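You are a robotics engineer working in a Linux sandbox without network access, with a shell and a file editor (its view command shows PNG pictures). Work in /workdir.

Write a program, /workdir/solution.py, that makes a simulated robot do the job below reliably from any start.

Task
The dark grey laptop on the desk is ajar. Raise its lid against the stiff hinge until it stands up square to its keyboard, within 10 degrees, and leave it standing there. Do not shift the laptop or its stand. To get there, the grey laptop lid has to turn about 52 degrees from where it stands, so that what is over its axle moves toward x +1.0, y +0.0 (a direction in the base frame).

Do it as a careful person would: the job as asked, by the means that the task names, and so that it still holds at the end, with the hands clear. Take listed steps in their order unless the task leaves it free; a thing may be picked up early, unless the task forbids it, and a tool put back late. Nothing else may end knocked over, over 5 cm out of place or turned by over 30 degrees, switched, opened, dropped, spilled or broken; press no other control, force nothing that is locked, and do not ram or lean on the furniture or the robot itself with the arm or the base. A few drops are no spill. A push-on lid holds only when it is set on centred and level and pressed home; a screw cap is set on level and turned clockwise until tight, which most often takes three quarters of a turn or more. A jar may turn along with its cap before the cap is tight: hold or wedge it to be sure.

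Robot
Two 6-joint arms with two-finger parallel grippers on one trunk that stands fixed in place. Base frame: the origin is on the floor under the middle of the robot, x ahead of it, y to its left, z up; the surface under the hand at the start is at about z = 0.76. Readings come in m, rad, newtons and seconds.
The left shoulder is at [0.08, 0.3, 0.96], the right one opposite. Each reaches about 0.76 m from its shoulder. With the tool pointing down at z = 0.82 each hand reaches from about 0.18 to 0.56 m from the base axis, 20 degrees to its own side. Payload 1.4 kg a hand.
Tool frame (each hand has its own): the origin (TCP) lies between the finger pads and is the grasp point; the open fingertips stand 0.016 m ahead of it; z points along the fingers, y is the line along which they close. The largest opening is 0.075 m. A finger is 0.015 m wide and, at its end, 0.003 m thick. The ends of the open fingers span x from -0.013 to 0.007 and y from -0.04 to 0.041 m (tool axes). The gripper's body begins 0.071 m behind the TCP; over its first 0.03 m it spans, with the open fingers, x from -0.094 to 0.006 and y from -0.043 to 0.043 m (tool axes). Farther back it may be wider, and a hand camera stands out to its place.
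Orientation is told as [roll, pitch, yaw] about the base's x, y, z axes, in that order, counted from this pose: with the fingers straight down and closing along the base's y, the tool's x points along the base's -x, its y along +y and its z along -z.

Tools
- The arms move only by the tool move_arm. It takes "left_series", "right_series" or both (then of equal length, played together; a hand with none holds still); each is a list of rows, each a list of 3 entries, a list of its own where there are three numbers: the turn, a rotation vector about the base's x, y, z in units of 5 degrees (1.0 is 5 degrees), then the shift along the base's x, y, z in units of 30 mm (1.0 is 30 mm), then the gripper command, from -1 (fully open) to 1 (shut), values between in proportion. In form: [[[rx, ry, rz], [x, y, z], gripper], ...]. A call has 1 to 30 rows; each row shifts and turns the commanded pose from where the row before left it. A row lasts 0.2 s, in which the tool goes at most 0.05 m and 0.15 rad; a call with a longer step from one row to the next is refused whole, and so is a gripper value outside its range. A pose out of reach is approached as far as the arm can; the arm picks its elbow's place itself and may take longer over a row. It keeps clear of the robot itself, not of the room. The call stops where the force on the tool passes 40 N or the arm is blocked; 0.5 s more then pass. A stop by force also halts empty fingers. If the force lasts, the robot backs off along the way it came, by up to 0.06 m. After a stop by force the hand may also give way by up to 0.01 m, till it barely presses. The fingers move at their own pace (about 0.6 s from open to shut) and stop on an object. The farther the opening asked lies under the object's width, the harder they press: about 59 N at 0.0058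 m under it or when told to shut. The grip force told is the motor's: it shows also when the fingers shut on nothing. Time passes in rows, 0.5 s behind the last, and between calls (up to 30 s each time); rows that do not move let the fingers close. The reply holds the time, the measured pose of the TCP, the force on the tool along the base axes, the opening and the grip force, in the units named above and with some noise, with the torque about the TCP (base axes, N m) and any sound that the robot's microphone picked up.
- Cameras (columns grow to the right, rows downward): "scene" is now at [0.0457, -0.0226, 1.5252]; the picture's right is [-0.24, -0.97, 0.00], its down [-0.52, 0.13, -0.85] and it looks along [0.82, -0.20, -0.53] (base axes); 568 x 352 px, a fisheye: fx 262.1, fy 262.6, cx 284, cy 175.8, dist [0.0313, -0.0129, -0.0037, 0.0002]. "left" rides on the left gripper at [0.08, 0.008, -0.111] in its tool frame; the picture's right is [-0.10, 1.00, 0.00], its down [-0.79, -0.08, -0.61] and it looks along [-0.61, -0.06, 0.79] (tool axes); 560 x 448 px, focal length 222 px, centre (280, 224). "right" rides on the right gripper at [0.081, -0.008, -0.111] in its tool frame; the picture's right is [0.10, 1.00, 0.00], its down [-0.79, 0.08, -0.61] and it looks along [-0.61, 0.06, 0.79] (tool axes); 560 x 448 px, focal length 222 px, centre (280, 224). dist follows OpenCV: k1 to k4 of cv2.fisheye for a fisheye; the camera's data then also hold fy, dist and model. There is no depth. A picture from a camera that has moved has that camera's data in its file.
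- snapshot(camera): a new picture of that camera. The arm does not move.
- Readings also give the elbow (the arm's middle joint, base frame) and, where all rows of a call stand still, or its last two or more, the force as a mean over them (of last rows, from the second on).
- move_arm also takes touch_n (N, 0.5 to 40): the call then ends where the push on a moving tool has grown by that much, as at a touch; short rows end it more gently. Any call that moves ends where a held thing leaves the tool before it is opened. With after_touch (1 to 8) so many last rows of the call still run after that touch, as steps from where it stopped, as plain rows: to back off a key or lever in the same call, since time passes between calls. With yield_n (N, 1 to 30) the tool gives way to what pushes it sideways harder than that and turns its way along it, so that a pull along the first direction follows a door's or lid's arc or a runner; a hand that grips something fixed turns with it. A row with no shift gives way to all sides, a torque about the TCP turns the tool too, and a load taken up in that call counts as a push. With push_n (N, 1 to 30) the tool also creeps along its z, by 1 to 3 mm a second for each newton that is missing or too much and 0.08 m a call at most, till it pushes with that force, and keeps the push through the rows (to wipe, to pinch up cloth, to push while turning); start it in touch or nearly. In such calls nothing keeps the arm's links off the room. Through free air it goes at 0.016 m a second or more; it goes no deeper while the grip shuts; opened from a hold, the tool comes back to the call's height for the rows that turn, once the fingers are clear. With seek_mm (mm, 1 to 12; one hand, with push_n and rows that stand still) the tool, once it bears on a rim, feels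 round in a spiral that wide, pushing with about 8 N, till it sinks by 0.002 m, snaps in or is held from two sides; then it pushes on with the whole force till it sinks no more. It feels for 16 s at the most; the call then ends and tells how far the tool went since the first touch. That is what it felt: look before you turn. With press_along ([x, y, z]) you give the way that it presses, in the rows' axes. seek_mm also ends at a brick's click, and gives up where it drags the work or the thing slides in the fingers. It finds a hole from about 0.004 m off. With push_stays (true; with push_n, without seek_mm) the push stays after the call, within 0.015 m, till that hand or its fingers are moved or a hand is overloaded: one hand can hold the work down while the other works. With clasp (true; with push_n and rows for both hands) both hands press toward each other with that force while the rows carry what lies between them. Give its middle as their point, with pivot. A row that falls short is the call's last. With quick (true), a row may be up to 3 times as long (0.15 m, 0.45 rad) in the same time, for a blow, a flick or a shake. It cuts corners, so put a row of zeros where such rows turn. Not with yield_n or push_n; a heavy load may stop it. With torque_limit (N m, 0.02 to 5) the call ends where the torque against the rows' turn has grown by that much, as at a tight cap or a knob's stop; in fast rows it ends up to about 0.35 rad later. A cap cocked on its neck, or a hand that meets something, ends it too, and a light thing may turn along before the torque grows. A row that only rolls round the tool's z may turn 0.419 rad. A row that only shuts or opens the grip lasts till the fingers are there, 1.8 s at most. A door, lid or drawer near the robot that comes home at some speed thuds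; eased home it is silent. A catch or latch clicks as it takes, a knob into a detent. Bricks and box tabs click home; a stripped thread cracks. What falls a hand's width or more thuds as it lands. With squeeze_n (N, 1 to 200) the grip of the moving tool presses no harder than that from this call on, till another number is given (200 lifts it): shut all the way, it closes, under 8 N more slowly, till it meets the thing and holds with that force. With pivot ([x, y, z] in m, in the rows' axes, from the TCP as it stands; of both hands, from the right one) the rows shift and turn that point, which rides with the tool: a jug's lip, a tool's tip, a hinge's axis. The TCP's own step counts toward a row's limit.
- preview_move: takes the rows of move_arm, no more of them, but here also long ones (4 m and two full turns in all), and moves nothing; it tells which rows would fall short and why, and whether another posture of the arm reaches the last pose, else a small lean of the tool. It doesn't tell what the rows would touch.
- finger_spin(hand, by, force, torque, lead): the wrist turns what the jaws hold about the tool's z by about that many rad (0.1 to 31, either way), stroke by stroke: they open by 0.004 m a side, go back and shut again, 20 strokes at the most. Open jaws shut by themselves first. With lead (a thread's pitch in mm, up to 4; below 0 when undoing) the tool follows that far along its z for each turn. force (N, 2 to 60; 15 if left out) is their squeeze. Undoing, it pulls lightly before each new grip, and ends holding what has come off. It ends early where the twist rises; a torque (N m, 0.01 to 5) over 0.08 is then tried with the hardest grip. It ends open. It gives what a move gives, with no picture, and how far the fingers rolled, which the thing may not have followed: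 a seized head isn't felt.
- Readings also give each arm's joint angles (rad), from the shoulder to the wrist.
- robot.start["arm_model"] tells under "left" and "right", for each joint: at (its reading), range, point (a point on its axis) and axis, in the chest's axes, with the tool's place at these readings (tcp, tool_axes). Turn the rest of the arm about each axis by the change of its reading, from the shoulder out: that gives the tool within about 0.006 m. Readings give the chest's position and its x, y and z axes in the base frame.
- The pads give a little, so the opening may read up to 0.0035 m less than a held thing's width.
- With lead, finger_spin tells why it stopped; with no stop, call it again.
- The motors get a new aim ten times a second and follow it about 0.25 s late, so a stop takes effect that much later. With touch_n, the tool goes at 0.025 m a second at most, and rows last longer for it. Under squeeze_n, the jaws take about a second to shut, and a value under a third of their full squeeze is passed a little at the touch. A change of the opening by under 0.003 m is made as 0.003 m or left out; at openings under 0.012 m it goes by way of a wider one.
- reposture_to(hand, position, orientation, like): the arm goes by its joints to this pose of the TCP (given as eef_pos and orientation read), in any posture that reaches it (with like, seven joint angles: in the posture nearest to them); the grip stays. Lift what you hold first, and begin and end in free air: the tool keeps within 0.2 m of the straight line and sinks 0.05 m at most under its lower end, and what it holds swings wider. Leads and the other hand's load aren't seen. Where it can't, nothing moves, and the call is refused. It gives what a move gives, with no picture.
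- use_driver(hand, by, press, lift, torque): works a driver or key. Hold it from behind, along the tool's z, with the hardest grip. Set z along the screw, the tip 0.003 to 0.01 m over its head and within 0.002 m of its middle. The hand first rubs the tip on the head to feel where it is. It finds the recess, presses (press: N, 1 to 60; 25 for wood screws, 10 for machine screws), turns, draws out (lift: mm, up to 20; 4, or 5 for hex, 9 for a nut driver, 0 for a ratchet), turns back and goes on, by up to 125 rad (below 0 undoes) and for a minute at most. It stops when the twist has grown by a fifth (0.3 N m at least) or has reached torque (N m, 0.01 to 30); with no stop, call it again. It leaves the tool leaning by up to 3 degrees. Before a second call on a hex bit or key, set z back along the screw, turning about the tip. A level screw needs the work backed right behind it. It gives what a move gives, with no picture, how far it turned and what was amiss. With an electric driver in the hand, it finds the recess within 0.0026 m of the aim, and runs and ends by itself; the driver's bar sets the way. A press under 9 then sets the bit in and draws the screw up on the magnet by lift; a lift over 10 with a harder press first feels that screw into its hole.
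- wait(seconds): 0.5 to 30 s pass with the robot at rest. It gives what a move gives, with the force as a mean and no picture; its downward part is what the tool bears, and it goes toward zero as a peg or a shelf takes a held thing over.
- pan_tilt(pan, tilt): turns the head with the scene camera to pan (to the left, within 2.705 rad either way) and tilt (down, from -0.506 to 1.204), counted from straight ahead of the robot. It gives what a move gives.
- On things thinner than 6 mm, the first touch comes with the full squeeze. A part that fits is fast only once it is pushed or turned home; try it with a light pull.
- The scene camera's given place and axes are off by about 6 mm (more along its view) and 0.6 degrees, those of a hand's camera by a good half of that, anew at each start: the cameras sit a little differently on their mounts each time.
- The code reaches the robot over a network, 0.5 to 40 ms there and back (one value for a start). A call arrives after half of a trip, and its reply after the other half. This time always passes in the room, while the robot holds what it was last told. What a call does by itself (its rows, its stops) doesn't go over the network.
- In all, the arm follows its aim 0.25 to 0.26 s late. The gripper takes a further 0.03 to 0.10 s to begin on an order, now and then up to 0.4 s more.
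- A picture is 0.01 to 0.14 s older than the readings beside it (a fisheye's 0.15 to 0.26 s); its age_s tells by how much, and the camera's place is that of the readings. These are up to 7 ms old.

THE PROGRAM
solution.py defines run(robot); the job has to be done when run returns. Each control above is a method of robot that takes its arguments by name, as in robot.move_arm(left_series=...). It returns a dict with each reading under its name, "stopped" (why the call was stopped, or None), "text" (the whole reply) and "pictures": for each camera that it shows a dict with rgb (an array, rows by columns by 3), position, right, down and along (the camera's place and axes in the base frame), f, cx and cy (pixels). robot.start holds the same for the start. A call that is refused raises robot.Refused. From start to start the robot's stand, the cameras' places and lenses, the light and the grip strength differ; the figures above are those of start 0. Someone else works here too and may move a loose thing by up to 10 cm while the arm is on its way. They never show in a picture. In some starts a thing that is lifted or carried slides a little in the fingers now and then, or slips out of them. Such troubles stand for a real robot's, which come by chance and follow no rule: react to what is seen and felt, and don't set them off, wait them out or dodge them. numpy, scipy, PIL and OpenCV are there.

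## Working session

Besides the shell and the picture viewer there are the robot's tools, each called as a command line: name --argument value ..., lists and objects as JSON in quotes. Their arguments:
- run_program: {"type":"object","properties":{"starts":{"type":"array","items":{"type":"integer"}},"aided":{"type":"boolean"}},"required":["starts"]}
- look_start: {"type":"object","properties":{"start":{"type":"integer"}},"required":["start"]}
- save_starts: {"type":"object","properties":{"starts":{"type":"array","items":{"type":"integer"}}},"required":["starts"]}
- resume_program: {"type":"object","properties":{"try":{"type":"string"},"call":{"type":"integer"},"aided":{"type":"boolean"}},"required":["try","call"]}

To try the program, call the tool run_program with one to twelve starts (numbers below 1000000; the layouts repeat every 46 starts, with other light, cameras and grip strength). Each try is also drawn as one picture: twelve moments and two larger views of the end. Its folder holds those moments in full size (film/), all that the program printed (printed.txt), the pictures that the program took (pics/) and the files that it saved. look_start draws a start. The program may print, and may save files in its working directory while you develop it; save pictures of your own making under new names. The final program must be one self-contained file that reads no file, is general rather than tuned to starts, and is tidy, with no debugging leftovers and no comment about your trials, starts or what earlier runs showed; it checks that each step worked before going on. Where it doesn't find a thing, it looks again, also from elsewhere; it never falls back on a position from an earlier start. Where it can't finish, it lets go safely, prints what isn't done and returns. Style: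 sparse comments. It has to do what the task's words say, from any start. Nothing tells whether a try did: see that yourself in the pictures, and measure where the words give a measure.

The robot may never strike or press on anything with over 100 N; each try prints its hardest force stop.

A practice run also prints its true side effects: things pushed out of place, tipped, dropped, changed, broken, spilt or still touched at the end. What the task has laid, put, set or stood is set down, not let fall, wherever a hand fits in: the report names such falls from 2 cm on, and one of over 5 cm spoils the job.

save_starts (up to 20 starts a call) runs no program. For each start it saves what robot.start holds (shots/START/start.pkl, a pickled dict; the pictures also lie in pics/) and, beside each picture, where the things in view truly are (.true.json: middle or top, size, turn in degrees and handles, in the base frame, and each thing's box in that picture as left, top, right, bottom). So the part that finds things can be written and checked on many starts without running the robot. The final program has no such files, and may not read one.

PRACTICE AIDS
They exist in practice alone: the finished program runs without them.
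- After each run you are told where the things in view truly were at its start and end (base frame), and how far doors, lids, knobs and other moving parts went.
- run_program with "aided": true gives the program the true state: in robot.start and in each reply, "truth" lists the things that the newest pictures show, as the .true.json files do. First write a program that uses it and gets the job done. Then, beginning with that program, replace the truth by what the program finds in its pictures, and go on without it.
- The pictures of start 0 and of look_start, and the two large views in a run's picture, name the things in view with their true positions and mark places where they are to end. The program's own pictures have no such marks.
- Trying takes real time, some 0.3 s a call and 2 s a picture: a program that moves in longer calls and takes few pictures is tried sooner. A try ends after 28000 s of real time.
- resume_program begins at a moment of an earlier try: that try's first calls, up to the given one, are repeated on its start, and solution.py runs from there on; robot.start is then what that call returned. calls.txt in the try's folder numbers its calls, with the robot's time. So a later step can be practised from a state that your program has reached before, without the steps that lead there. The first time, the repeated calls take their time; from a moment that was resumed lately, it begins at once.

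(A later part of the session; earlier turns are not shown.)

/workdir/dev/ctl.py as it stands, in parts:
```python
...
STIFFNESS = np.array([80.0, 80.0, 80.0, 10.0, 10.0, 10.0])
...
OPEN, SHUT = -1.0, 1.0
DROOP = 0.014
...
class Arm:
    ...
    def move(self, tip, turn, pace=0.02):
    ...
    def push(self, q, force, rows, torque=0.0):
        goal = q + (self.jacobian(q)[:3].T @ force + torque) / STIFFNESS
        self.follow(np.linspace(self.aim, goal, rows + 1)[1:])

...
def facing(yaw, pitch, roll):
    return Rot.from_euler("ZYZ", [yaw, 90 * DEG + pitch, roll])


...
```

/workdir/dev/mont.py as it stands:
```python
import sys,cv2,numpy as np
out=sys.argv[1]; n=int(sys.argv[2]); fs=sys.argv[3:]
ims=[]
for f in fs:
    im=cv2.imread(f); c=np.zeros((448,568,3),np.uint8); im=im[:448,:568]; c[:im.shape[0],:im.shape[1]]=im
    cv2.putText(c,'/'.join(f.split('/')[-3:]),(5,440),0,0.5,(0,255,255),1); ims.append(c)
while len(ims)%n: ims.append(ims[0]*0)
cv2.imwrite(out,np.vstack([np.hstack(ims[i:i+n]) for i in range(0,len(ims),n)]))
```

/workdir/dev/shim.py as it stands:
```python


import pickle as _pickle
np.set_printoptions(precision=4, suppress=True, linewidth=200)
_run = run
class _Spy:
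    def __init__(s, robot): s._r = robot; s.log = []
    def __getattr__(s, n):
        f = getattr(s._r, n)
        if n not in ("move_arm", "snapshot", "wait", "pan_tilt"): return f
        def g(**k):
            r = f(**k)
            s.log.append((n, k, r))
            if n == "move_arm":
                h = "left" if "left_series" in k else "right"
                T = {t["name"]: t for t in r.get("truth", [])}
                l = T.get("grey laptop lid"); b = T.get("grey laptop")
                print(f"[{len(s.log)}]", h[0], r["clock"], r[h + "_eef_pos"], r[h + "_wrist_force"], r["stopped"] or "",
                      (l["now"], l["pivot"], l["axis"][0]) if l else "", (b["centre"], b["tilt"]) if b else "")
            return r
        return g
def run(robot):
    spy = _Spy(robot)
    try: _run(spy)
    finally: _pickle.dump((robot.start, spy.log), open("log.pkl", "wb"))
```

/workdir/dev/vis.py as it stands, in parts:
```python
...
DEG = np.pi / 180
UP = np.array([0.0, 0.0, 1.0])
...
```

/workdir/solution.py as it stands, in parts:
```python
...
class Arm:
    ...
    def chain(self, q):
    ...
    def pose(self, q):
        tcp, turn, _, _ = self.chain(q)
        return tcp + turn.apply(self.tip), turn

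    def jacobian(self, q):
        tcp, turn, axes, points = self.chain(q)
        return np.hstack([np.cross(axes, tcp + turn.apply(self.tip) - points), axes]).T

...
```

```bash
cd /workdir; d=runs/008_start1; grep -v -E "^   V" $d/printed.txt | cut -c1-150 | head -64; python3 dev/mont.py pics/a.png 3 $(ls $d/pics/*right.png | tail -4) $d/film/05* $d/film/10*
```

```text
[3] l 2.6 [0.3979, 0.3019, 0.9602] [-1.1, -0.7, -2.7]  (38.0, [0.811, -0.059, 0.87], 0.03) ([0.738, -0.057, 0.827], 23)
[4] l 6.9 [0.5233, 0.0627, 0.8957] [0.8, -0.2, 1.7]  (38.0, [0.811, -0.059, 0.87], 0.03) ([0.738, -0.057, 0.827], 23)
[5] l 8.5 [0.5923, 0.0393, 0.844] [-6.5, 3.5, 3.5]  (38.0, [0.811, -0.059, 0.87], 0.03) ([0.738, -0.057, 0.827], 23)
[6] l 10.0 [0.6435, 0.0288, 0.8453] [-4.8, 2.9, 2.6]  (38.0, [0.811, -0.059, 0.87], 0.03) ([0.738, -0.057, 0.827], 23)
[7] l 11.6 [0.6332, 0.0323, 0.821] [0.1, 0.0, 3.3]  (38.0, [0.811, -0.059, 0.87], 0.03) ([0.738, -0.057, 0.827], 23)
[8] l 12.9 [0.6319, 0.0307, 0.8193] [1.8, -1.7, 3.4]  (38.0, [0.81, -0.059, 0.87], 0.04) ([0.738, -0.057, 0.827], 23)
[10] l 14.3 [0.6309, 0.0316, 0.8165] [-2.4, 0.7, 7.3]  (37.9, [0.81, -0.059, 0.87], 0.04) ([0.738, -0.057, 0.827], 23)
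[11] l 15.8 [0.6278, 0.0398, 0.8146] [2.2, -5.7, 6.1]  (37.9, [0.81, -0.059, 0.87], 0.04) ([0.738, -0.056, 0.827], 23)
[12] l 17.4 [0.6243, 0.0496, 0.8127] [-0.4, -5.7, 5.8]  (37.8, [0.81, -0.059, 0.87], 0.04) ([0.738, -0.056, 0.827], 23)
[13] l 18.9 [0.6228, 0.0551, 0.8119] [-0.3, -6.0, 5.4]  (37.8, [0.81, -0.059, 0.87], 0.04) ([0.738, -0.056, 0.827], 23)
[14] l 20.5 [0.6251, 0.0696, 0.8119] [-0.4, -5.5, 5.7]  (37.7, [0.811, -0.059, 0.87], 0.05) ([0.739, -0.055, 0.827], 23)
[15] l 22.0 [0.6314, 0.0561, 0.8113] [-9.9, 6.9, 12.0]  (37.5, [0.816, -0.064, 0.87], 0.07) ([0.744, -0.059, 0.827], 23)
[16] l 23.6 [0.635, 0.0472, 0.8118] [-3.2, 5.6, 10.1]  (37.2, [0.821, -0.069, 0.87], 0.08) ([0.749, -0.064, 0.827], 23)
[17] l 25.1 [0.6355, 0.0446, 0.812] [-7.0, 10.0, 11.0]  (37.1, [0.822, -0.071, 0.87], 0.08) ([0.75, -0.065, 0.827], 23)
[18] l 26.7 [0.6372, 0.0339, 0.8119] [-5.1, 8.1, 9.9]  (36.9, [0.826, -0.076, 0.87], 0.06) ([0.754, -0.072, 0.827], 23)
[19] l 28.1 [0.6379, 0.0381, 0.8117] [4.0, -4.3, 5.0]  (36.9, [0.826, -0.076, 0.87], 0.06) ([0.754, -0.072, 0.827], 23)
[20] l 30.3 [0.6418, 0.0386, 0.8208] [-4.4, 3.2, 0.4]  (36.8, [0.826, -0.076, 0.87], 0.06) ([0.754, -0.072, 0.827], 23)
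[21] l 32.2 [0.5231, 0.0624, 0.885] [5.0, -2.9, -2.5]  (36.8, [0.826, -0.076, 0.87], 0.06) ([0.754, -0.072, 0.827], 23)
[22] l 34.0 [0.5214, 0.0618, 0.8822] [2.4, -2.1, -4.5]  (36.8, [0.826, -0.076, 0.87], 0.06) ([0.754, -0.072, 0.827], 23)
[23] l 35.6 [0.592, 0.0392, 0.8472] [-8.1, 5.1, 2.8]  (36.8, [0.826, -0.076, 0.87], 0.06) ([0.754, -0.072, 0.827], 23)
[24] l 37.1 [0.6423, 0.0313, 0.8472] [-6.3, 3.5, 1.7]  (36.8, [0.826, -0.076, 0.87], 0.06) ([0.754, -0.072, 0.827], 23)
[25] l 38.5 [0.6299, 0.035, 0.8256] [0.7, 0.1, 0.8]  (36.8, [0.826, -0.076, 0.87], 0.06) ([0.754, -0.072, 0.827], 23)
[26] l 39.8 [0.6174, 0.0398, 0.8055] [-0.8, 0.9, 1.7]  (36.8, [0.826, -0.076, 0.87], 0.06) ([0.754, -0.072, 0.827], 23)
[27] l 41.1 [0.6057, 0.0442, 0.7891] [-1.0, 0.0, 1.9]  (36.8, [0.826, -0.076, 0.87], 0.06) ([0.754, -0.072, 0.827], 23)
[29] l 42.5 [0.603, 0.0456, 0.7841] [2.8, -4.1, 6.4]  (36.8, [0.826, -0.076, 0.87], 0.06) ([0.754, -0.072, 0.827], 23)
[30] l 44.1 [0.6032, 0.0504, 0.7839] [2.5, -5.1, 3.7]  (36.8, [0.826, -0.076, 0.87], 0.06) ([0.754, -0.072, 0.827], 23)
[31] l 45.6 [0.6013, 0.06, 0.7839] [4.9, -8.1, 2.9]  (36.8, [0.826, -0.076, 0.87], 0.06) ([0.754, -0.072, 0.827], 23)
[32] l 47.2 [0.5999, 0.0685, 0.7837] [2.6, -7.4, 3.7]  (36.8, [0.826, -0.076, 0.87], 0.06) ([0.754, -0.072, 0.827], 23)
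[33] l 48.7 [0.5993, 0.0758, 0.7834] [1.9, -5.7, 4.6]  (36.8, [0.826, -0.076, 0.87], 0.06) ([0.754, -0.072, 0.827], 23)
[34] l 50.3 [0.5977, 0.0647, 0.7826] [-8.0, 5.6, 11.6]  (36.8, [0.826, -0.076, 0.87], 0.06) ([0.754, -0.072, 0.827], 23)
[35] l 51.8 [0.5979, 0.0601, 0.7825] [-9.1, 8.6, 11.6]  (36.8, [0.826, -0.076, 0.87], 0.06) ([0.754, -0.072, 0.827], 23)
[36] l 53.4 [0.5981, 0.059, 0.7821] [-9.3, 10.1, 13.8]  (36.8, [0.826, -0.076, 0.87], 0.06) ([0.754, -0.072, 0.827], 23)
[37] l 54.9 [0.5981, 0.0576, 0.7817] [-10.1, 10.6, 14.1]  (36.8, [0.826, -0.076, 0.87], 0.06) ([0.754, -0.072, 0.827], 23)
[38] l 56.3 [0.5985, 0.0619, 0.7822] [-0.2, 0.6, 8.9]  (36.8, [0.826, -0.076, 0.87], 0.06) ([0.754, -0.072, 0.827], 23)
[39] l 58.5 [0.6035, 0.0607, 0.7899] [-2.6, 1.6, 0.9]  (36.8, [0.826, -0.076, 0.87], 0.06) ([0.754, -0.072, 0.827], 23)
[40] l 60.5 [0.5257, 0.0628, 0.8839] [6.9, -3.4, -2.0]  (36.8, [0.826, -0.076, 0.87], 0.06) ([0.754, -0.072, 0.827], 23)
[41] l 63.0 [0.5233, 0.0609, 0.8933] [0.9, -1.0, 0.4]  (36.8, [0.826, -0.076, 0.87], 0.06) ([0.754, -0.072, 0.827], 23)
[42] l 64.5 [0.593, 0.0415, 0.8436] [-4.7, 2.9, 3.0]  (36.8, [0.826, -0.076, 0.87], 0.06) ([0.754, -0.072, 0.827], 23)
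[43] l 66.1 [0.642, 0.0304, 0.845] [-7.1, 2.2, 2.6]  (36.8, [0.826, -0.076, 0.87], 0.06) ([0.754, -0.072, 0.827], 23)
[44] l 67.5 [0.6334, 0.0345, 0.8211] [-1.6, -0.6, 3.7]  (36.8, [0.826, -0.076, 0.87], 0.06) ([0.754, -0.072, 0.827], 23)
[45] l 68.8 [0.628, 0.0367, 0.8088] [-0.6, 0.3, 0.9]  (36.8, [0.826, -0.076, 0.87], 0.06) ([0.754, -0.072, 0.827], 23)
[46] l 70.1 [0.6278, 0.0366, 0.8078] [-0.9, -0.7, 3.0]  (36.8, [0.826, -0.076, 0.87], 0.06) ([0.754, -0.072, 0.827], 23)
[48] l 71.5 [0.6263, 0.0359, 0.8048] [-3.7, 0.6, 6.7]  (36.7, [0.826, -0.076, 0.87], 0.06) ([0.754, -0.072, 0.827], 23)
[49] l 73.1 [0.6163, 0.0544, 0.7834] [4.8, -5.9, 2.8]  (36.7, [0.826, -0.076, 0.87], 0.06) ([0.754, -0.072, 0.827], 23)
[50] l 74.6 [0.6148, 0.0673, 0.7835] [2.2, -5.8, 4.0]  (36.7, [0.826, -0.076, 0.87], 0.06) ([0.754, -0.072, 0.827], 23)
[51] l 76.2 [0.6143, 0.0737, 0.7834] [4.4, -7.6, 3.2]  (36.7, [0.826, -0.076, 0.87], 0.06) ([0.754, -0.072, 0.827], 23)
[52] l 77.7 [0.6139, 0.0799, 0.783] [2.5, -5.9, 5.4]  (36.7, [0.826, -0.076, 0.87], 0.06) ([0.754, -0.072, 0.827], 23)
[53] l 79.3 [0.6167, 0.0614, 0.7835] [-9.0, 8.7, 15.6]  (36.7, [0.826, -0.076, 0.87], 0.06) ([0.754, -0.072, 0.827], 23)
[54] l 80.8 [0.6222, 0.0383, 0.7838] [-7.0, 10.9, 15.9]  (36.7, [0.826, -0.076, 0.87], 0.06) ([0.754, -0.072, 0.827], 23)
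[55] l 82.4 [0.6233, 0.028, 0.784] [-5.7, 10.4, 13.1]  (36.7, [0.826, -0.076, 0.87], 0.06) ([0.754, -0.072, 0.827], 23)
[56] l 83.9 [0.6237, 0.0205, 0.7844] [-4.6, 8.1, 12.4]  (36.7, [0.826, -0.076, 0.87], 0.06) ([0.754, -0.072, 0.827], 23)
[57] l 85.2 [0.6251, 0.0249, 0.7834] [-0.2, 0.2, 8.7]  (36.7, [0.826, -0.076, 0.87], 0.06) ([0.754, -0.072, 0.827], 23)
[58] l 87.4 [0.6314, 0.0246, 0.7952] [4.3, -3.8, -2.4]  (36.7, [0.826, -0.076, 0.87], 0.06) ([0.754, -0.072, 0.827], 23)
[59] l 89.6 [0.5243, 0.0607, 0.8806] [5.4, -2.9, -4.1]  (36.7, [0.826, -0.076, 0.87], 0.06) ([0.754, -0.072, 0.827], 23)
[60] l 90.9 [0.5217, 0.0614, 0.8832] [-0.6, -0.4, -3.2]  (36.7, [0.826, -0.076, 0.87], 0.06) ([0.754, -0.072, 0.827], 23)
[61] l 92.5 [0.5941, 0.0417, 0.8472] [-7.8, 2.8, 2.5]  (36.7, [0.826, -0.076, 0.87], 0.06) ([0.754, -0.072, 0.827], 23)
[62] l 94.1 [0.6443, 0.0316, 0.8468] [-7.5, 3.2, 0.3]  (36.7, [0.826, -0.076, 0.87], 0.06) ([0.754, -0.072, 0.827], 23)
[63] l 95.4 [0.6326, 0.0364, 0.8245] [0.5, 0.0, 0.6]  (36.7, [0.826, -0.076, 0.87], 0.06) ([0.754, -0.072, 0.827], 23)
[64] l 96.7 [0.6208, 0.0412, 0.8044] [0.7, 0.1, 2.3]  (36.7, [0.826, -0.076, 0.87], 0.06) ([0.754, -0.072, 0.827], 23)
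[65] l 98.1 [0.6092, 0.046, 0.7858] [0.5, -0.6, 3.0]  (36.7, [0.826, -0.076, 0.87], 0.06) ([0.754, -0.072, 0.827], 23)
[67] l 99.5 [0.6077, 0.0457, 0.7822] [-0.8, -0.2, 7.9]  (36.7, [0.826, -0.076, 0.87], 0.06) ([0.754, -0.072, 0.827], 23)
[68] l 101.0 [0.6077, 0.0508, 0.7825] [3.7, -7.8, 3.3]  (36.7, [0.826, -0.076, 0.87], 0.06) ([0.754, -0.072, 0.827], 23)
[69] l 102.5 [0.6058, 0.0595, 0.7818] [1.5, -7.1, 4.4]  (36.7, [0.826, -0.076, 0.87], 0.06) ([0.754, -0.072, 0.827], 23)
[70] l 104.1 [0.6049, 0.0658, 0.7818] [1.8, -8.5, 5.3]  (36.7, [0.826, -0.076, 0.87], 0.06) ([0.754, -0.072, 0.827], 23)
```

View /workdir/pics/a.png

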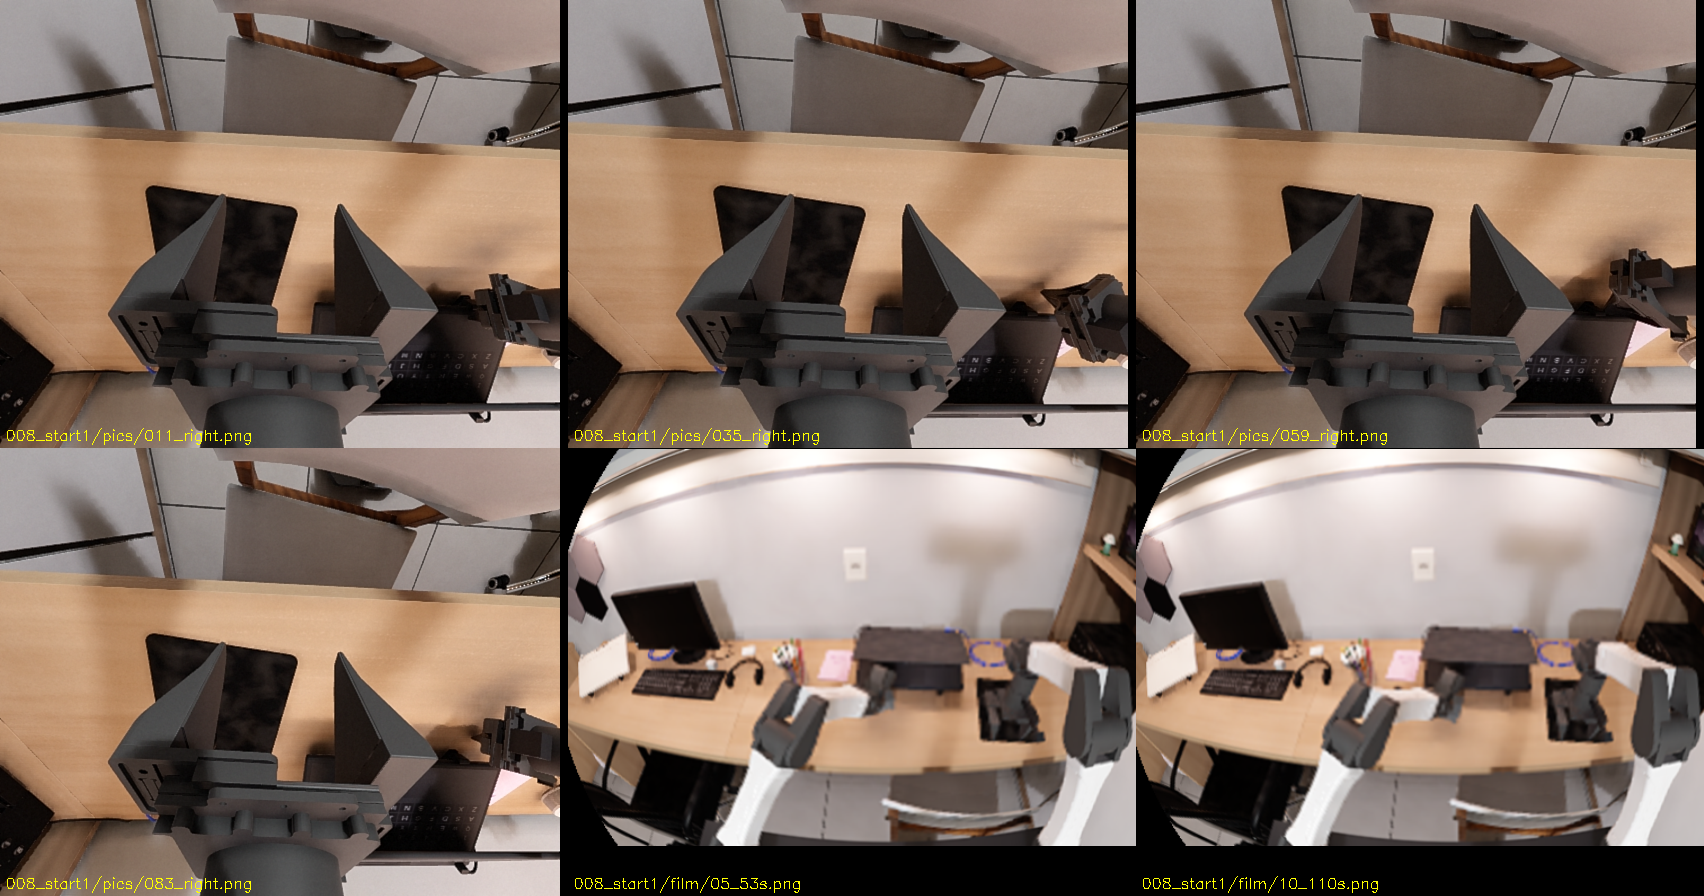

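```bash
cd /workdir; python3 - <<'E'
import pickle,numpy as np,runpy,types
d='runs/008_start1'
M=types.SimpleNamespace(**runpy.run_path(d+'/solution.py'))
S,L=pickle.load(open(d+'/log.pkl','rb'))
A=M.Arm(types.SimpleNamespace(start=S),'left'); A.tip=np.array([0,0,.016])
p,R=A.chain(A.home)[:2]
for i,(n,k,r) in enumerate(L):
    if n!='move_arm': continue
    for row in k['left_series']:
        p=p+np.array(row[1])*.03; R=M.Rot.from_rotvec(np.array(row[0])*5*M.DEG)*R
    A.reading=r
    if i>58 or i<19:
        z=A.pose(A.joints)[1].apply([0,0,1])
        print(i+1,A.joints,'pitch %.1f'%np.degrees(-np.arcsin(z[2])),A.jacobian(A.joints)[2],'cmd',p,'%.3f'%np.linalg.norm(p-r['left_eef_pos']),'%.3f'%(R*A.pose(A.joints)[1].inv()).magnitude())
print(L[-1][2]['text'])
E
```

```text
3 [-0.007  0.438  1.37   1.344  1.564 -0.007] pitch 89.3 [ 0.     -0.3176 -0.2056  0.0466 -0.0009  0.0003] cmd [0.3987 0.3004 0.9661] 0.006 0.017
4 [ 0.641  0.529  2.168 -0.7    1.841 -1.443] pitch 23.5 [-0.     -0.5071 -0.3738 -0.2144  0.0375 -0.0404] cmd [0.5233 0.0608 0.8891] 0.007 0.013
5 [ 0.59   0.859  1.826 -0.7    1.792 -1.464] pitch 23.1 [-0.     -0.5816 -0.3816 -0.2199  0.0333 -0.0405] cmd [0.5933 0.0408 0.8391] 0.005 0.019
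6 [ 0.55   0.984  1.541 -0.546  1.756 -1.482] pitch 23.0 [-0.     -0.6338 -0.4139 -0.2234  0.0305 -0.0405] cmd [0.6433 0.0308 0.8391] 0.007 0.020
7 [ 0.552  0.995  1.552 -0.478  1.747 -1.475] pitch 28.1 [-0.     -0.6222 -0.4007 -0.2139  0.0359 -0.0388] cmd [0.6309 0.0348 0.8112] 0.010 0.017
8 [ 0.555  0.997  1.553 -0.478  1.747 -1.471] pitch 28.2 [-0.     -0.6216 -0.3998 -0.2134  0.0361 -0.0388] cmd [0.6188 0.0388 0.7877] 0.035 0.099
10 [ 0.553  0.998  1.557 -0.478  1.744 -1.471] pitch 28.5 [-0.     -0.6204 -0.3985 -0.213   0.0362 -0.0387] cmd [0.5965 0.0515 0.7441] 0.083 0.231
11 [ 0.522  0.974  1.632 -0.548  1.655 -1.499] pitch 27.8 [-0.     -0.6161 -0.3977 -0.2211  0.0277 -0.0389] cmd [0.5952 0.081  0.7431] 0.089 0.258
12 [ 0.494  0.951  1.689 -0.579  1.592 -1.517] pitch 28.1 [-0.     -0.6094 -0.3945 -0.2241  0.0225 -0.0388] cmd [0.5949 0.0998 0.7436] 0.090 0.265
13 [ 0.482  0.941  1.712 -0.588  1.569 -1.527] pitch 28.3 [-0.     -0.6061 -0.3927 -0.2248  0.0207 -0.0387] cmd [0.5948 0.1091 0.7438] 0.091 0.267
14 [ 0.456  0.929  1.73  -0.588  1.555 -1.534] pitch 28.7 [-0.     -0.603  -0.3915 -0.2247  0.0197 -0.0386] cmd [0.5947 0.1184 0.744 ] 0.089 0.258
15 [ 0.527  0.984  1.574 -0.433  1.777 -1.475] pitch 31.0 [-0.     -0.6097 -0.3898 -0.2048  0.0423 -0.0377] cmd [0.5957 0.0528 0.7422] 0.078 0.199
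16 [ 0.564  1.031  1.477 -0.372  1.894 -1.445] pitch 30.5 [-0.     -0.6136 -0.3871 -0.1938  0.0532 -0.0378] cmd [0.5963 0.0243 0.7412] 0.084 0.237
17 [ 0.574  1.047  1.445 -0.351  1.927 -1.442] pitch 30.4 [-0.     -0.6148 -0.3861 -0.1902  0.0564 -0.0378] cmd [0.5965 0.0148 0.7408] 0.087 0.250
18 [ 0.59   1.07   1.4   -0.328  1.936 -1.426] pitch 30.3 [-0.     -0.6199 -0.3883 -0.1889  0.0572 -0.0379] cmd [0.5967 0.0053 0.7403] 0.087 0.249
19 [ 0.585  1.068  1.408 -0.34   1.941 -1.426] pitch 30.0 [-0.     -0.619  -0.3877 -0.1893  0.0571 -0.038 ] cmd [0.605  0.0515 0.7417] 0.078 0.221
60 [ 0.632  0.506  2.044 -0.353  1.803 -1.419] pitch 34.8 [-0.     -0.506  -0.378  -0.1917  0.0494 -0.0361] cmd [0.5246 0.0603 0.8915] 0.009 0.019
61 [ 0.576  0.801  1.716 -0.353  1.759 -1.442] pitch 33.3 [-0.     -0.5813 -0.3917 -0.1999  0.0431 -0.0368] cmd [0.5946 0.0403 0.8415] 0.006 0.012
62 [ 0.539  0.955  1.414 -0.208  1.728 -1.463] pitch 33.3 [-0.     -0.6322 -0.4166 -0.2027  0.04   -0.0368] cmd [0.6446 0.0303 0.8415] 0.005 0.012
63 [ 0.538  0.962  1.435 -0.161  1.714 -1.457] pitch 37.7 [-0.     -0.6189 -0.4022 -0.1922  0.0428 -0.0348] cmd [0.6296 0.0378 0.8135] 0.012 0.025
64 [ 0.538  0.97   1.449 -0.112  1.7   -1.454] pitch 41.8 [-0.     -0.6059 -0.3881 -0.1812  0.0449 -0.0328] cmd [0.6169 0.0433 0.7936] 0.012 0.025
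65 [ 0.538  0.981  1.463 -0.072  1.689 -1.45 ] pitch 45.5 [-0.     -0.5928 -0.3733 -0.17    0.0466 -0.0308] cmd [0.6047 0.0479 0.7763] 0.011 0.027
67 [ 0.536  0.986  1.463 -0.066  1.679 -1.45 ] pitch 46.2 [-0.     -0.5912 -0.371  -0.1685  0.0459 -0.0305] cmd [0.5729 0.0649 0.7285] 0.067 0.179
68 [ 0.503  0.955  1.543 -0.155  1.58  -1.501] pitch 44.2 [-0.     -0.5916 -0.3761 -0.1811  0.0318 -0.0315] cmd [0.571  0.0937 0.7262] 0.080 0.235
69 [ 0.476  0.934  1.597 -0.194  1.527 -1.531] pitch 43.9 [-0.     -0.5865 -0.3743 -0.1847  0.025  -0.0316] cmd [0.5709 0.1124 0.7269] 0.084 0.253
70 [ 0.461  0.922  1.623 -0.209  1.501 -1.543] pitch 43.7 [-0.     -0.5835 -0.3731 -0.1859  0.0216 -0.0317] cmd [0.5708 0.1217 0.7272] 0.085 0.260
71 [ 0.442  0.908  1.646 -0.211  1.484 -1.559] pitch 44.0 [-0.     -0.5793 -0.3711 -0.1855  0.0196 -0.0315] cmd [0.5708 0.131  0.7275] 0.085 0.257
72 [ 0.52   0.967  1.47   0.     1.705 -1.454] pitch 49.0 [-0.     -0.5789 -0.3616 -0.1572  0.0516 -0.0288] cmd [0.5713 0.0655 0.725 ] 0.065 0.145
73 [ 0.555  1.009  1.377  0.094  1.812 -1.408] pitch 50.0 [-0.     -0.5772 -0.3538 -0.1422  0.0677 -0.028 ] cmd [0.5716 0.0372 0.7236] 0.070 0.171
74 [ 0.565  1.026  1.34   0.131  1.848 -1.395] pitch 50.3 [-0.     -0.5766 -0.3508 -0.1365  0.0732 -0.0277] cmd [0.5717 0.0277 0.7231] 0.073 0.190
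75 [ 0.576  1.045  1.299  0.171  1.881 -1.381] pitch 50.5 [-0.     -0.5762 -0.3479 -0.1307  0.0785 -0.0274] cmd [0.5719 0.0182 0.7226] 0.077 0.209
76 [ 0.569  1.042  1.302  0.176  1.885 -1.382] pitch 50.6 [-0.     -0.5747 -0.3467 -0.1295  0.0793 -0.0273] cmd [0.5722 0.0701 0.7316] 0.060 0.157
77 [ 0.567  1.042  1.312  0.171  1.871 -1.382] pitch 51.2 [-0.     -0.5732 -0.3452 -0.1293  0.0777 -0.027 ] cmd [0.522  0.0928 0.6803] 0.129 0.369
78 [ 0.569  1.047  1.314  0.178  1.864 -1.379] pitch 52.1 [-0.     -0.5704 -0.3418 -0.1268  0.0775 -0.0265] cmd [0.4874 0.1065 0.6513] 0.171 0.488
79 [ 0.567  1.045  1.323  0.168  1.855 -1.379] pitch 52.1 [-0.     -0.5703 -0.3419 -0.1279  0.0762 -0.0265] cmd [0.4579 0.117  0.6311] 0.206 0.598
80 [ 0.565  1.028  1.339  0.093  1.881 -1.389] pitch 47.7 [-0.     -0.5817 -0.3556 -0.1415  0.0753 -0.0292] cmd [0.429  0.1293 0.6153] 0.259 0.778
clock: 119.0
left_eef_pos: [0.6094, 0.0608, 0.7877]
left_orientation: [0.729, 0.12, -1.798]
left_wrist_force: [-6.9, 4.7, 4.3]
left_ft_torque: [-0.03, 0.0, 0.02]
left_grip_width: 0.0
left_gripper_force: 40.8
left_joint angles: [0.565, 1.028, 0.0, 1.339, 0.093, 1.881, -1.389]
left_elbow: [0.2679, 0.1679, 1.0959]
right_eef_pos: [0.399, -0.3011, 0.8851]
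right_orientation: [0.007, -0.009, 0.0]
right_wrist_force: [0.4, 0.8, 0.2]
right_ft_torque: [-0.05, -0.03, -0.01]
right_grip_width: 0.0751
right_gripper_force: 0.0
right_joint angles: [-0.005, 0.466, 0.0, 1.628, 1.038, 1.564, -0.005]
right_elbow: [0.198, -0.301, 1.1961]
left joints allow a turn about the tool's z of: [0.524, -3.491]
chest position: [-0.0001, 0.0001, 0.96]
chest axes: [[1.0, 0.0002, 0.0001], [-0.0002, 1.0, 0.0], [-0.0001, 0.0, 1.0]]
head pan, tilt: [0.0, 0.721]
stops so far: 1
stopped in row 4 (left hand): the arm was blocked (hand on something outside); the commanded pose is now the measured one
```

```bash
cd /workdir; cat > dev/exp2.py <<'E'

def run(robot):
    H = Arm(robot, "left"); C = Arm(robot, "right")
    H.tip, H.grip = np.array([0, 0, 0.016]), SHUT
    robot.pan_tilt(pan=0.0, tilt=0.9)
    at, turn = H.pose(H.aim); H.move(at + 0.08 * UP, turn)
    at, turn = C.pose(C.aim); C.move(at + 0.08 * UP, turn)
    C.move(np.array([0.45, 0.02, 0.87]), facing(75 * DEG, 40 * DEG, 0))
    spot = np.array([0.52, 0.2, 0.76 + DROOP + 0.012])
    az = np.arctan2(-0.1, 0.46)
    v = np.array([-np.sin(az), np.cos(az), 0])
    for k, (pitch, roll) in enumerate([(85, 0), (68, 0), (50, 0), (68, 45), (68, 90), (45, 90)]):
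        turn = facing(az, pitch * DEG, roll * DEG)
        H.move(spot + [0, 0, 0.06], turn)
        H.move(spot, turn, 0.012)
        F = -7 * UP
        H.push(H.joints, 0.4 * F, 4)
        H.push(H.joints, F, 4)
        H.push(H.joints, F, 2)
        robot.snapshot(camera="right")
        for sg in (1, -1):
            for T0 in (2, 3, 4, 5, 6, 7, 8, 9, 10):
                p0 = H.pose(H.joints)[0]
                H.push(H.joints, F + sg * T0 * v, 2)
                J = H.jacobian(H.joints)[:3]
                tau = STIFFNESS * (H.aim - H.joints)
                w = np.array([1, 1, 1, 5, 10, 10])
                f = np.linalg.lstsq(J.T * w[:, None], tau * w, rcond=None)[0]
                d = H.pose(H.joints)[0] - p0
                print("   V", pitch, roll, sg * T0, "moved %.1f" % (1e3 * d @ v), f.round(1), "mu %.2f" % (f @ v / -f[2]))
                if abs(d @ v) > 0.007: break
            H.push(H.joints, F, 3)
        H.push(H.joints, 2 * UP, 4)
        H.move(spot + [0, 0, 0.06], turn)
    H.grip = OPEN
    for pitch, roll in ((45, 90), (45, 0)):
        H.move(spot + [0, 0, 0.08], facing(az, pitch * DEG, roll * DEG)); robot.wait(seconds=1); robot.snapshot(camera="right")
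E
cat dev/vis.py dev/ctl.py dev/exp2.py dev/shim.py > solution.py
```

```text
(no output)
```

run_program --starts '[0]' --aided true

```text
start 0: the program ran to its end; ended at 165 s after 155 calls; force stops 0; side effects: none; picture: runs/009_start0/film.png
truly, at the start (base frame, m): grey laptop lid middle [0.718, 0.044, 0.898], turned to 38.0 degrees (shut 0.0, open 100.0); mouse pad middle [0.578, -0.278, 0.762], turned -98.0 degrees; computer mouse middle [0.615, -0.317, 0.781], turned -100.0 degrees; fineliner pen middle [0.666, 0.414, 0.844], turned 179.0 degrees; fineliner pen middle [0.685, 0.386, 0.85], turned -109.0 degrees; fineliner pen middle [0.671, 0.432, 0.847], turned 143.0 degrees; fineliner pen middle [0.686, 0.443, 0.85], turned 107.0 degrees; pen cup middle [0.695, 0.414, 0.807], turned -90.0 degrees; fineliner pen middle [0.719, 0.396, 0.85], turned -37.0 degrees; fineliner pen middle [0.704, 0.441, 0.841], turned 71.0 degrees; fineliner pen middle [0.725, 0.414, 0.847], turned -1.0 degrees; fineliner pen middle [0.719, 0.431, 0.844], turned 35.0 degrees; notepad middle [0.782, 0.29, 0.763], turned -96.0 degrees; grey laptop middle [0.738, 0.043, 0.827], turned -92.0 degrees; laptop stand middle [0.728, 0.044, 0.809], turned -92.0 degrees; grey laptop power key middle [0.792, -0.111, 0.86], slid to -0.0 (shut 0.0, open 0.002)
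truly, at the end (base frame, m): grey laptop lid middle [0.718, 0.044, 0.897], turned to 37.5 degrees (shut 0.0, open 100.0); fineliner pen middle [0.685, 0.386, 0.85], turned -109.0 degrees; fineliner pen middle [0.671, 0.398, 0.841], turned -145.0 degrees; fineliner pen middle [0.666, 0.414, 0.844], turned 179.0 degrees; fineliner pen middle [0.703, 0.387, 0.841], turned -73.0 degrees; fineliner pen middle [0.671, 0.432, 0.847], turned 143.0 degrees; grey laptop middle [0.738, 0.043, 0.827], turned -92.0 degrees; fineliner pen middle [0.719, 0.396, 0.85], turned -37.0 degrees; laptop stand middle [0.728, 0.044, 0.809], turned -92.0 degrees; pen cup middle [0.695, 0.414, 0.807], turned -90.0 degrees; fineliner pen middle [0.686, 0.443, 0.85], turned 107.0 degrees; fineliner pen middle [0.725, 0.414, 0.847], turned -1.0 degrees; notepad middle [0.782, 0.29, 0.763], turned -96.0 degrees; fineliner pen middle [0.704, 0.441, 0.841], turned 71.0 degrees; fineliner pen middle [0.719, 0.431, 0.844], turned 35.0 degrees; mouse pad middle [0.578, -0.278, 0.762], turned -98.0 degrees
truly, parts that move: grey laptop lid turns from 0 (shut) to 100 (open) degrees: 38 at the start, 37.5 to 38 on the way, 37.5 at the end; grey laptop power key slides from 0 (shut) to 2 (open) mm: -0 at the start, -0 to -0 on the way, -0 at the end
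.04) ([0.738, 0.043, 0.827], 23)
   V 45 90 9 moved 6.7 [ 2.3  7.8 -7.7] mu 1.05
[136] l 144.8 [0.4795, 0.235, 0.7725] [-1.5, -10.6, 7.7]  (37.5, [0.811, 0.041, 0.87], 0.04) ([0.738, 0.043, 0.827], 23)
   V 45 90 10 moved 9.8 [ 2.8  8.2 -8.1] mu 1.06
[137] l 145.9 [0.4787, 0.231, 0.7724] [0.2, -0.9, 6.5]  (37.5, [0.811, 0.041, 0.87], 0.04) ([0.738, 0.043, 0.827], 23)
[138] l 146.8 [0.478, 0.2282, 0.7722] [-0.5, 1.4, 8.4]  (37.5, [0.811, 0.041, 0.87], 0.04) ([0.738, 0.043, 0.827], 23)
   V 45 90 -2 moved -3.4 [ 0.4 -1.6 -8. ] mu -0.18
[139] l 147.7 [0.478, 0.2275, 0.7722] [0.6, 1.7, 6.7]  (37.5, [0.811, 0.041, 0.87], 0.04) ([0.738, 0.043, 0.827], 23)
   V 45 90 -3 moved -1.3 [-0.1 -2.7 -7.6] mu -0.35
[140] l 148.6 [0.4779, 0.2268, 0.7721] [1.3, 4.8, 6.5]  (37.5, [0.811, 0.041, 0.87], 0.04) ([0.738, 0.043, 0.827], 23)
   V 45 90 -4 moved -0.1 [-0.8 -3.8 -7.1] mu -0.56
[141] l 149.5 [0.4779, 0.2264, 0.7721] [2.3, 4.3, 7.0]  (37.5, [0.811, 0.041, 0.87], 0.04) ([0.738, 0.043, 0.827], 23)
   V 45 90 -5 moved -0.4 [-1.1 -4.8 -6.9] mu -0.71
[142] l 150.4 [0.4776, 0.2258, 0.7722] [2.7, 4.8, 7.0]  (37.5, [0.811, 0.041, 0.87], 0.04) ([0.738, 0.043, 0.827], 23)
   V 45 90 -6 moved -1.3 [-1.2 -5.7 -7.3] mu -0.80
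[143] l 151.3 [0.4775, 0.2253, 0.7723] [2.0, 6.1, 5.5]  (37.5, [0.811, 0.041, 0.87], 0.04) ([0.738, 0.043, 0.827], 23)
   V 45 90 -7 moved -0.3 [-1.2 -6.7 -7.1] mu -0.96
[144] l 152.2 [0.4772, 0.2247, 0.7724] [2.3, 7.2, 5.7]  (37.5, [0.811, 0.041, 0.87], 0.04) ([0.738, 0.043, 0.827], 23)
   V 45 90 -8 moved -1.0 [-1.4 -7.7 -7.2] mu -1.08
[145] l 153.2 [0.477, 0.2234, 0.7719] [2.6, 6.9, 6.6]  (37.5, [0.811, 0.041, 0.87], 0.04) ([0.738, 0.043, 0.827], 23)
   V 45 90 -9 moved -0.5 [-1.7 -8.8 -7.2] mu -1.25
[146] l 154.1 [0.4765, 0.2219, 0.7721] [2.6, 9.6, 7.5]  (37.5, [0.811, 0.041, 0.87], 0.04) ([0.738, 0.043, 0.827], 23)
   V 45 90 -10 moved -2.0 [-1.7 -9.4 -7.4] mu -1.29
[147] l 155.2 [0.4768, 0.2259, 0.772] [1.9, 1.2, 6.6]  (37.5, [0.811, 0.041, 0.87], 0.04) ([0.738, 0.043, 0.827], 23)
[148] l 156.5 [0.4836, 0.2259, 0.7788] [0.5, -0.1, 0.4]  (37.5, [0.811, 0.041, 0.87], 0.04) ([0.738, 0.043, 0.827], 23)
[149] l 158.0 [0.5055, 0.2056, 0.8487] [-1.7, 1.5, -1.1]  (37.5, [0.811, 0.041, 0.87], 0.04) ([0.738, 0.043, 0.827], 23)
[150] l 158.8 [0.5062, 0.2052, 0.8695] [-1.4, 0.2, -4.3]  (37.5, [0.811, 0.041, 0.87], 0.04) ([0.738, 0.043, 0.827], 23)
[153] l 163.7 [0.5056, 0.2025, 0.8745] [-2.3, 0.9, -0.7]  (37.5, [0.811, 0.041, 0.87], 0.04) ([0.738, 0.043, 0.827], 23)
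```

```bash
cd /workdir; d=$(ls -d runs/* | tail -1); grep -E "^   V" $d/printed.txt | awk '{k=$2" "$3; if(k!=p){printf "\n%s: ",k;p=k}; printf "%s:%s/%s  ",$4,$6,$NF}'; python3 dev/mont.py pics/a.png 3 $(ls $d/pics/*right.png | tail -8)
```

```text
85 0: 2:6.7/0.11  3:10.2/0.13  -2:-9.4/-0.05  
68 0: 2:1.2/0.27  3:0.5/0.41  4:0.0/0.57  5:1.1/0.70  6:0.2/0.85  7:0.4/0.99  8:28.6/0.63  -2:-3.2/-0.26  -3:-1.2/-0.39  -4:-0.2/-0.57  -5:-1.2/-0.70  -6:0.1/-0.86  -7:-0.8/-0.99  -8:-3.8/-1.02  -9:-5.5/-1.13  -10:-4.3/-1.30  
50 0: 2:2.6/0.25  3:0.8/0.43  4:0.4/0.56  5:1.2/0.70  6:-0.5/0.84  7:1.8/0.96  8:4.0/1.01  9:15.5/0.88  -2:-3.5/-0.23  -3:-0.9/-0.42  -4:0.0/-0.56  -5:-1.0/-0.71  -6:-1.0/-0.85  -7:0.0/-1.00  -8:-2.3/-1.05  -9:-0.8/-1.30  -10:-1.3/-1.40  
68 45: 2:1.9/0.27  3:1.2/0.42  4:0.4/0.56  5:0.8/0.69  6:3.9/0.73  7:16.2/0.65  -2:-1.8/-0.25  -3:-1.2/-0.41  -4:-0.8/-0.57  -5:-0.9/-0.70  -6:-0.0/-0.87  -7:-0.8/-0.99  -8:-0.5/-1.11  -9:-0.3/-1.29  -10:-2.7/-1.32  
68 90: 2:2.0/0.26  3:1.2/0.41  4:1.0/0.57  5:0.0/0.72  6:0.4/0.84  7:0.4/1.01  8:13.1/0.86  -2:-3.1/-0.22  -3:-1.2/-0.42  -4:-0.0/-0.54  -5:-0.8/-0.70  -6:-0.4/-0.85  -7:-0.2/-1.05  -8:-0.0/-1.12  -9:-2.4/-1.21  -10:-5.9/-1.18  
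45 90: 2:2.2/0.25  3:1.3/0.42  4:0.0/0.57  5:1.1/0.70  6:1.3/0.84  7:2.5/0.90  8:2.4/1.08  9:6.7/1.05  10:9.8/1.06  -2:-3.4/-0.18  -3:-1.3/-0.35  -4:-0.1/-0.56  -5:-0.4/-0.71  -6:-1.3/-0.80  -7:-0.3/-0.96  -8:-1.0/-1.08  -9:-0.5/-1.25  -10:-2.0/-1.29  
```

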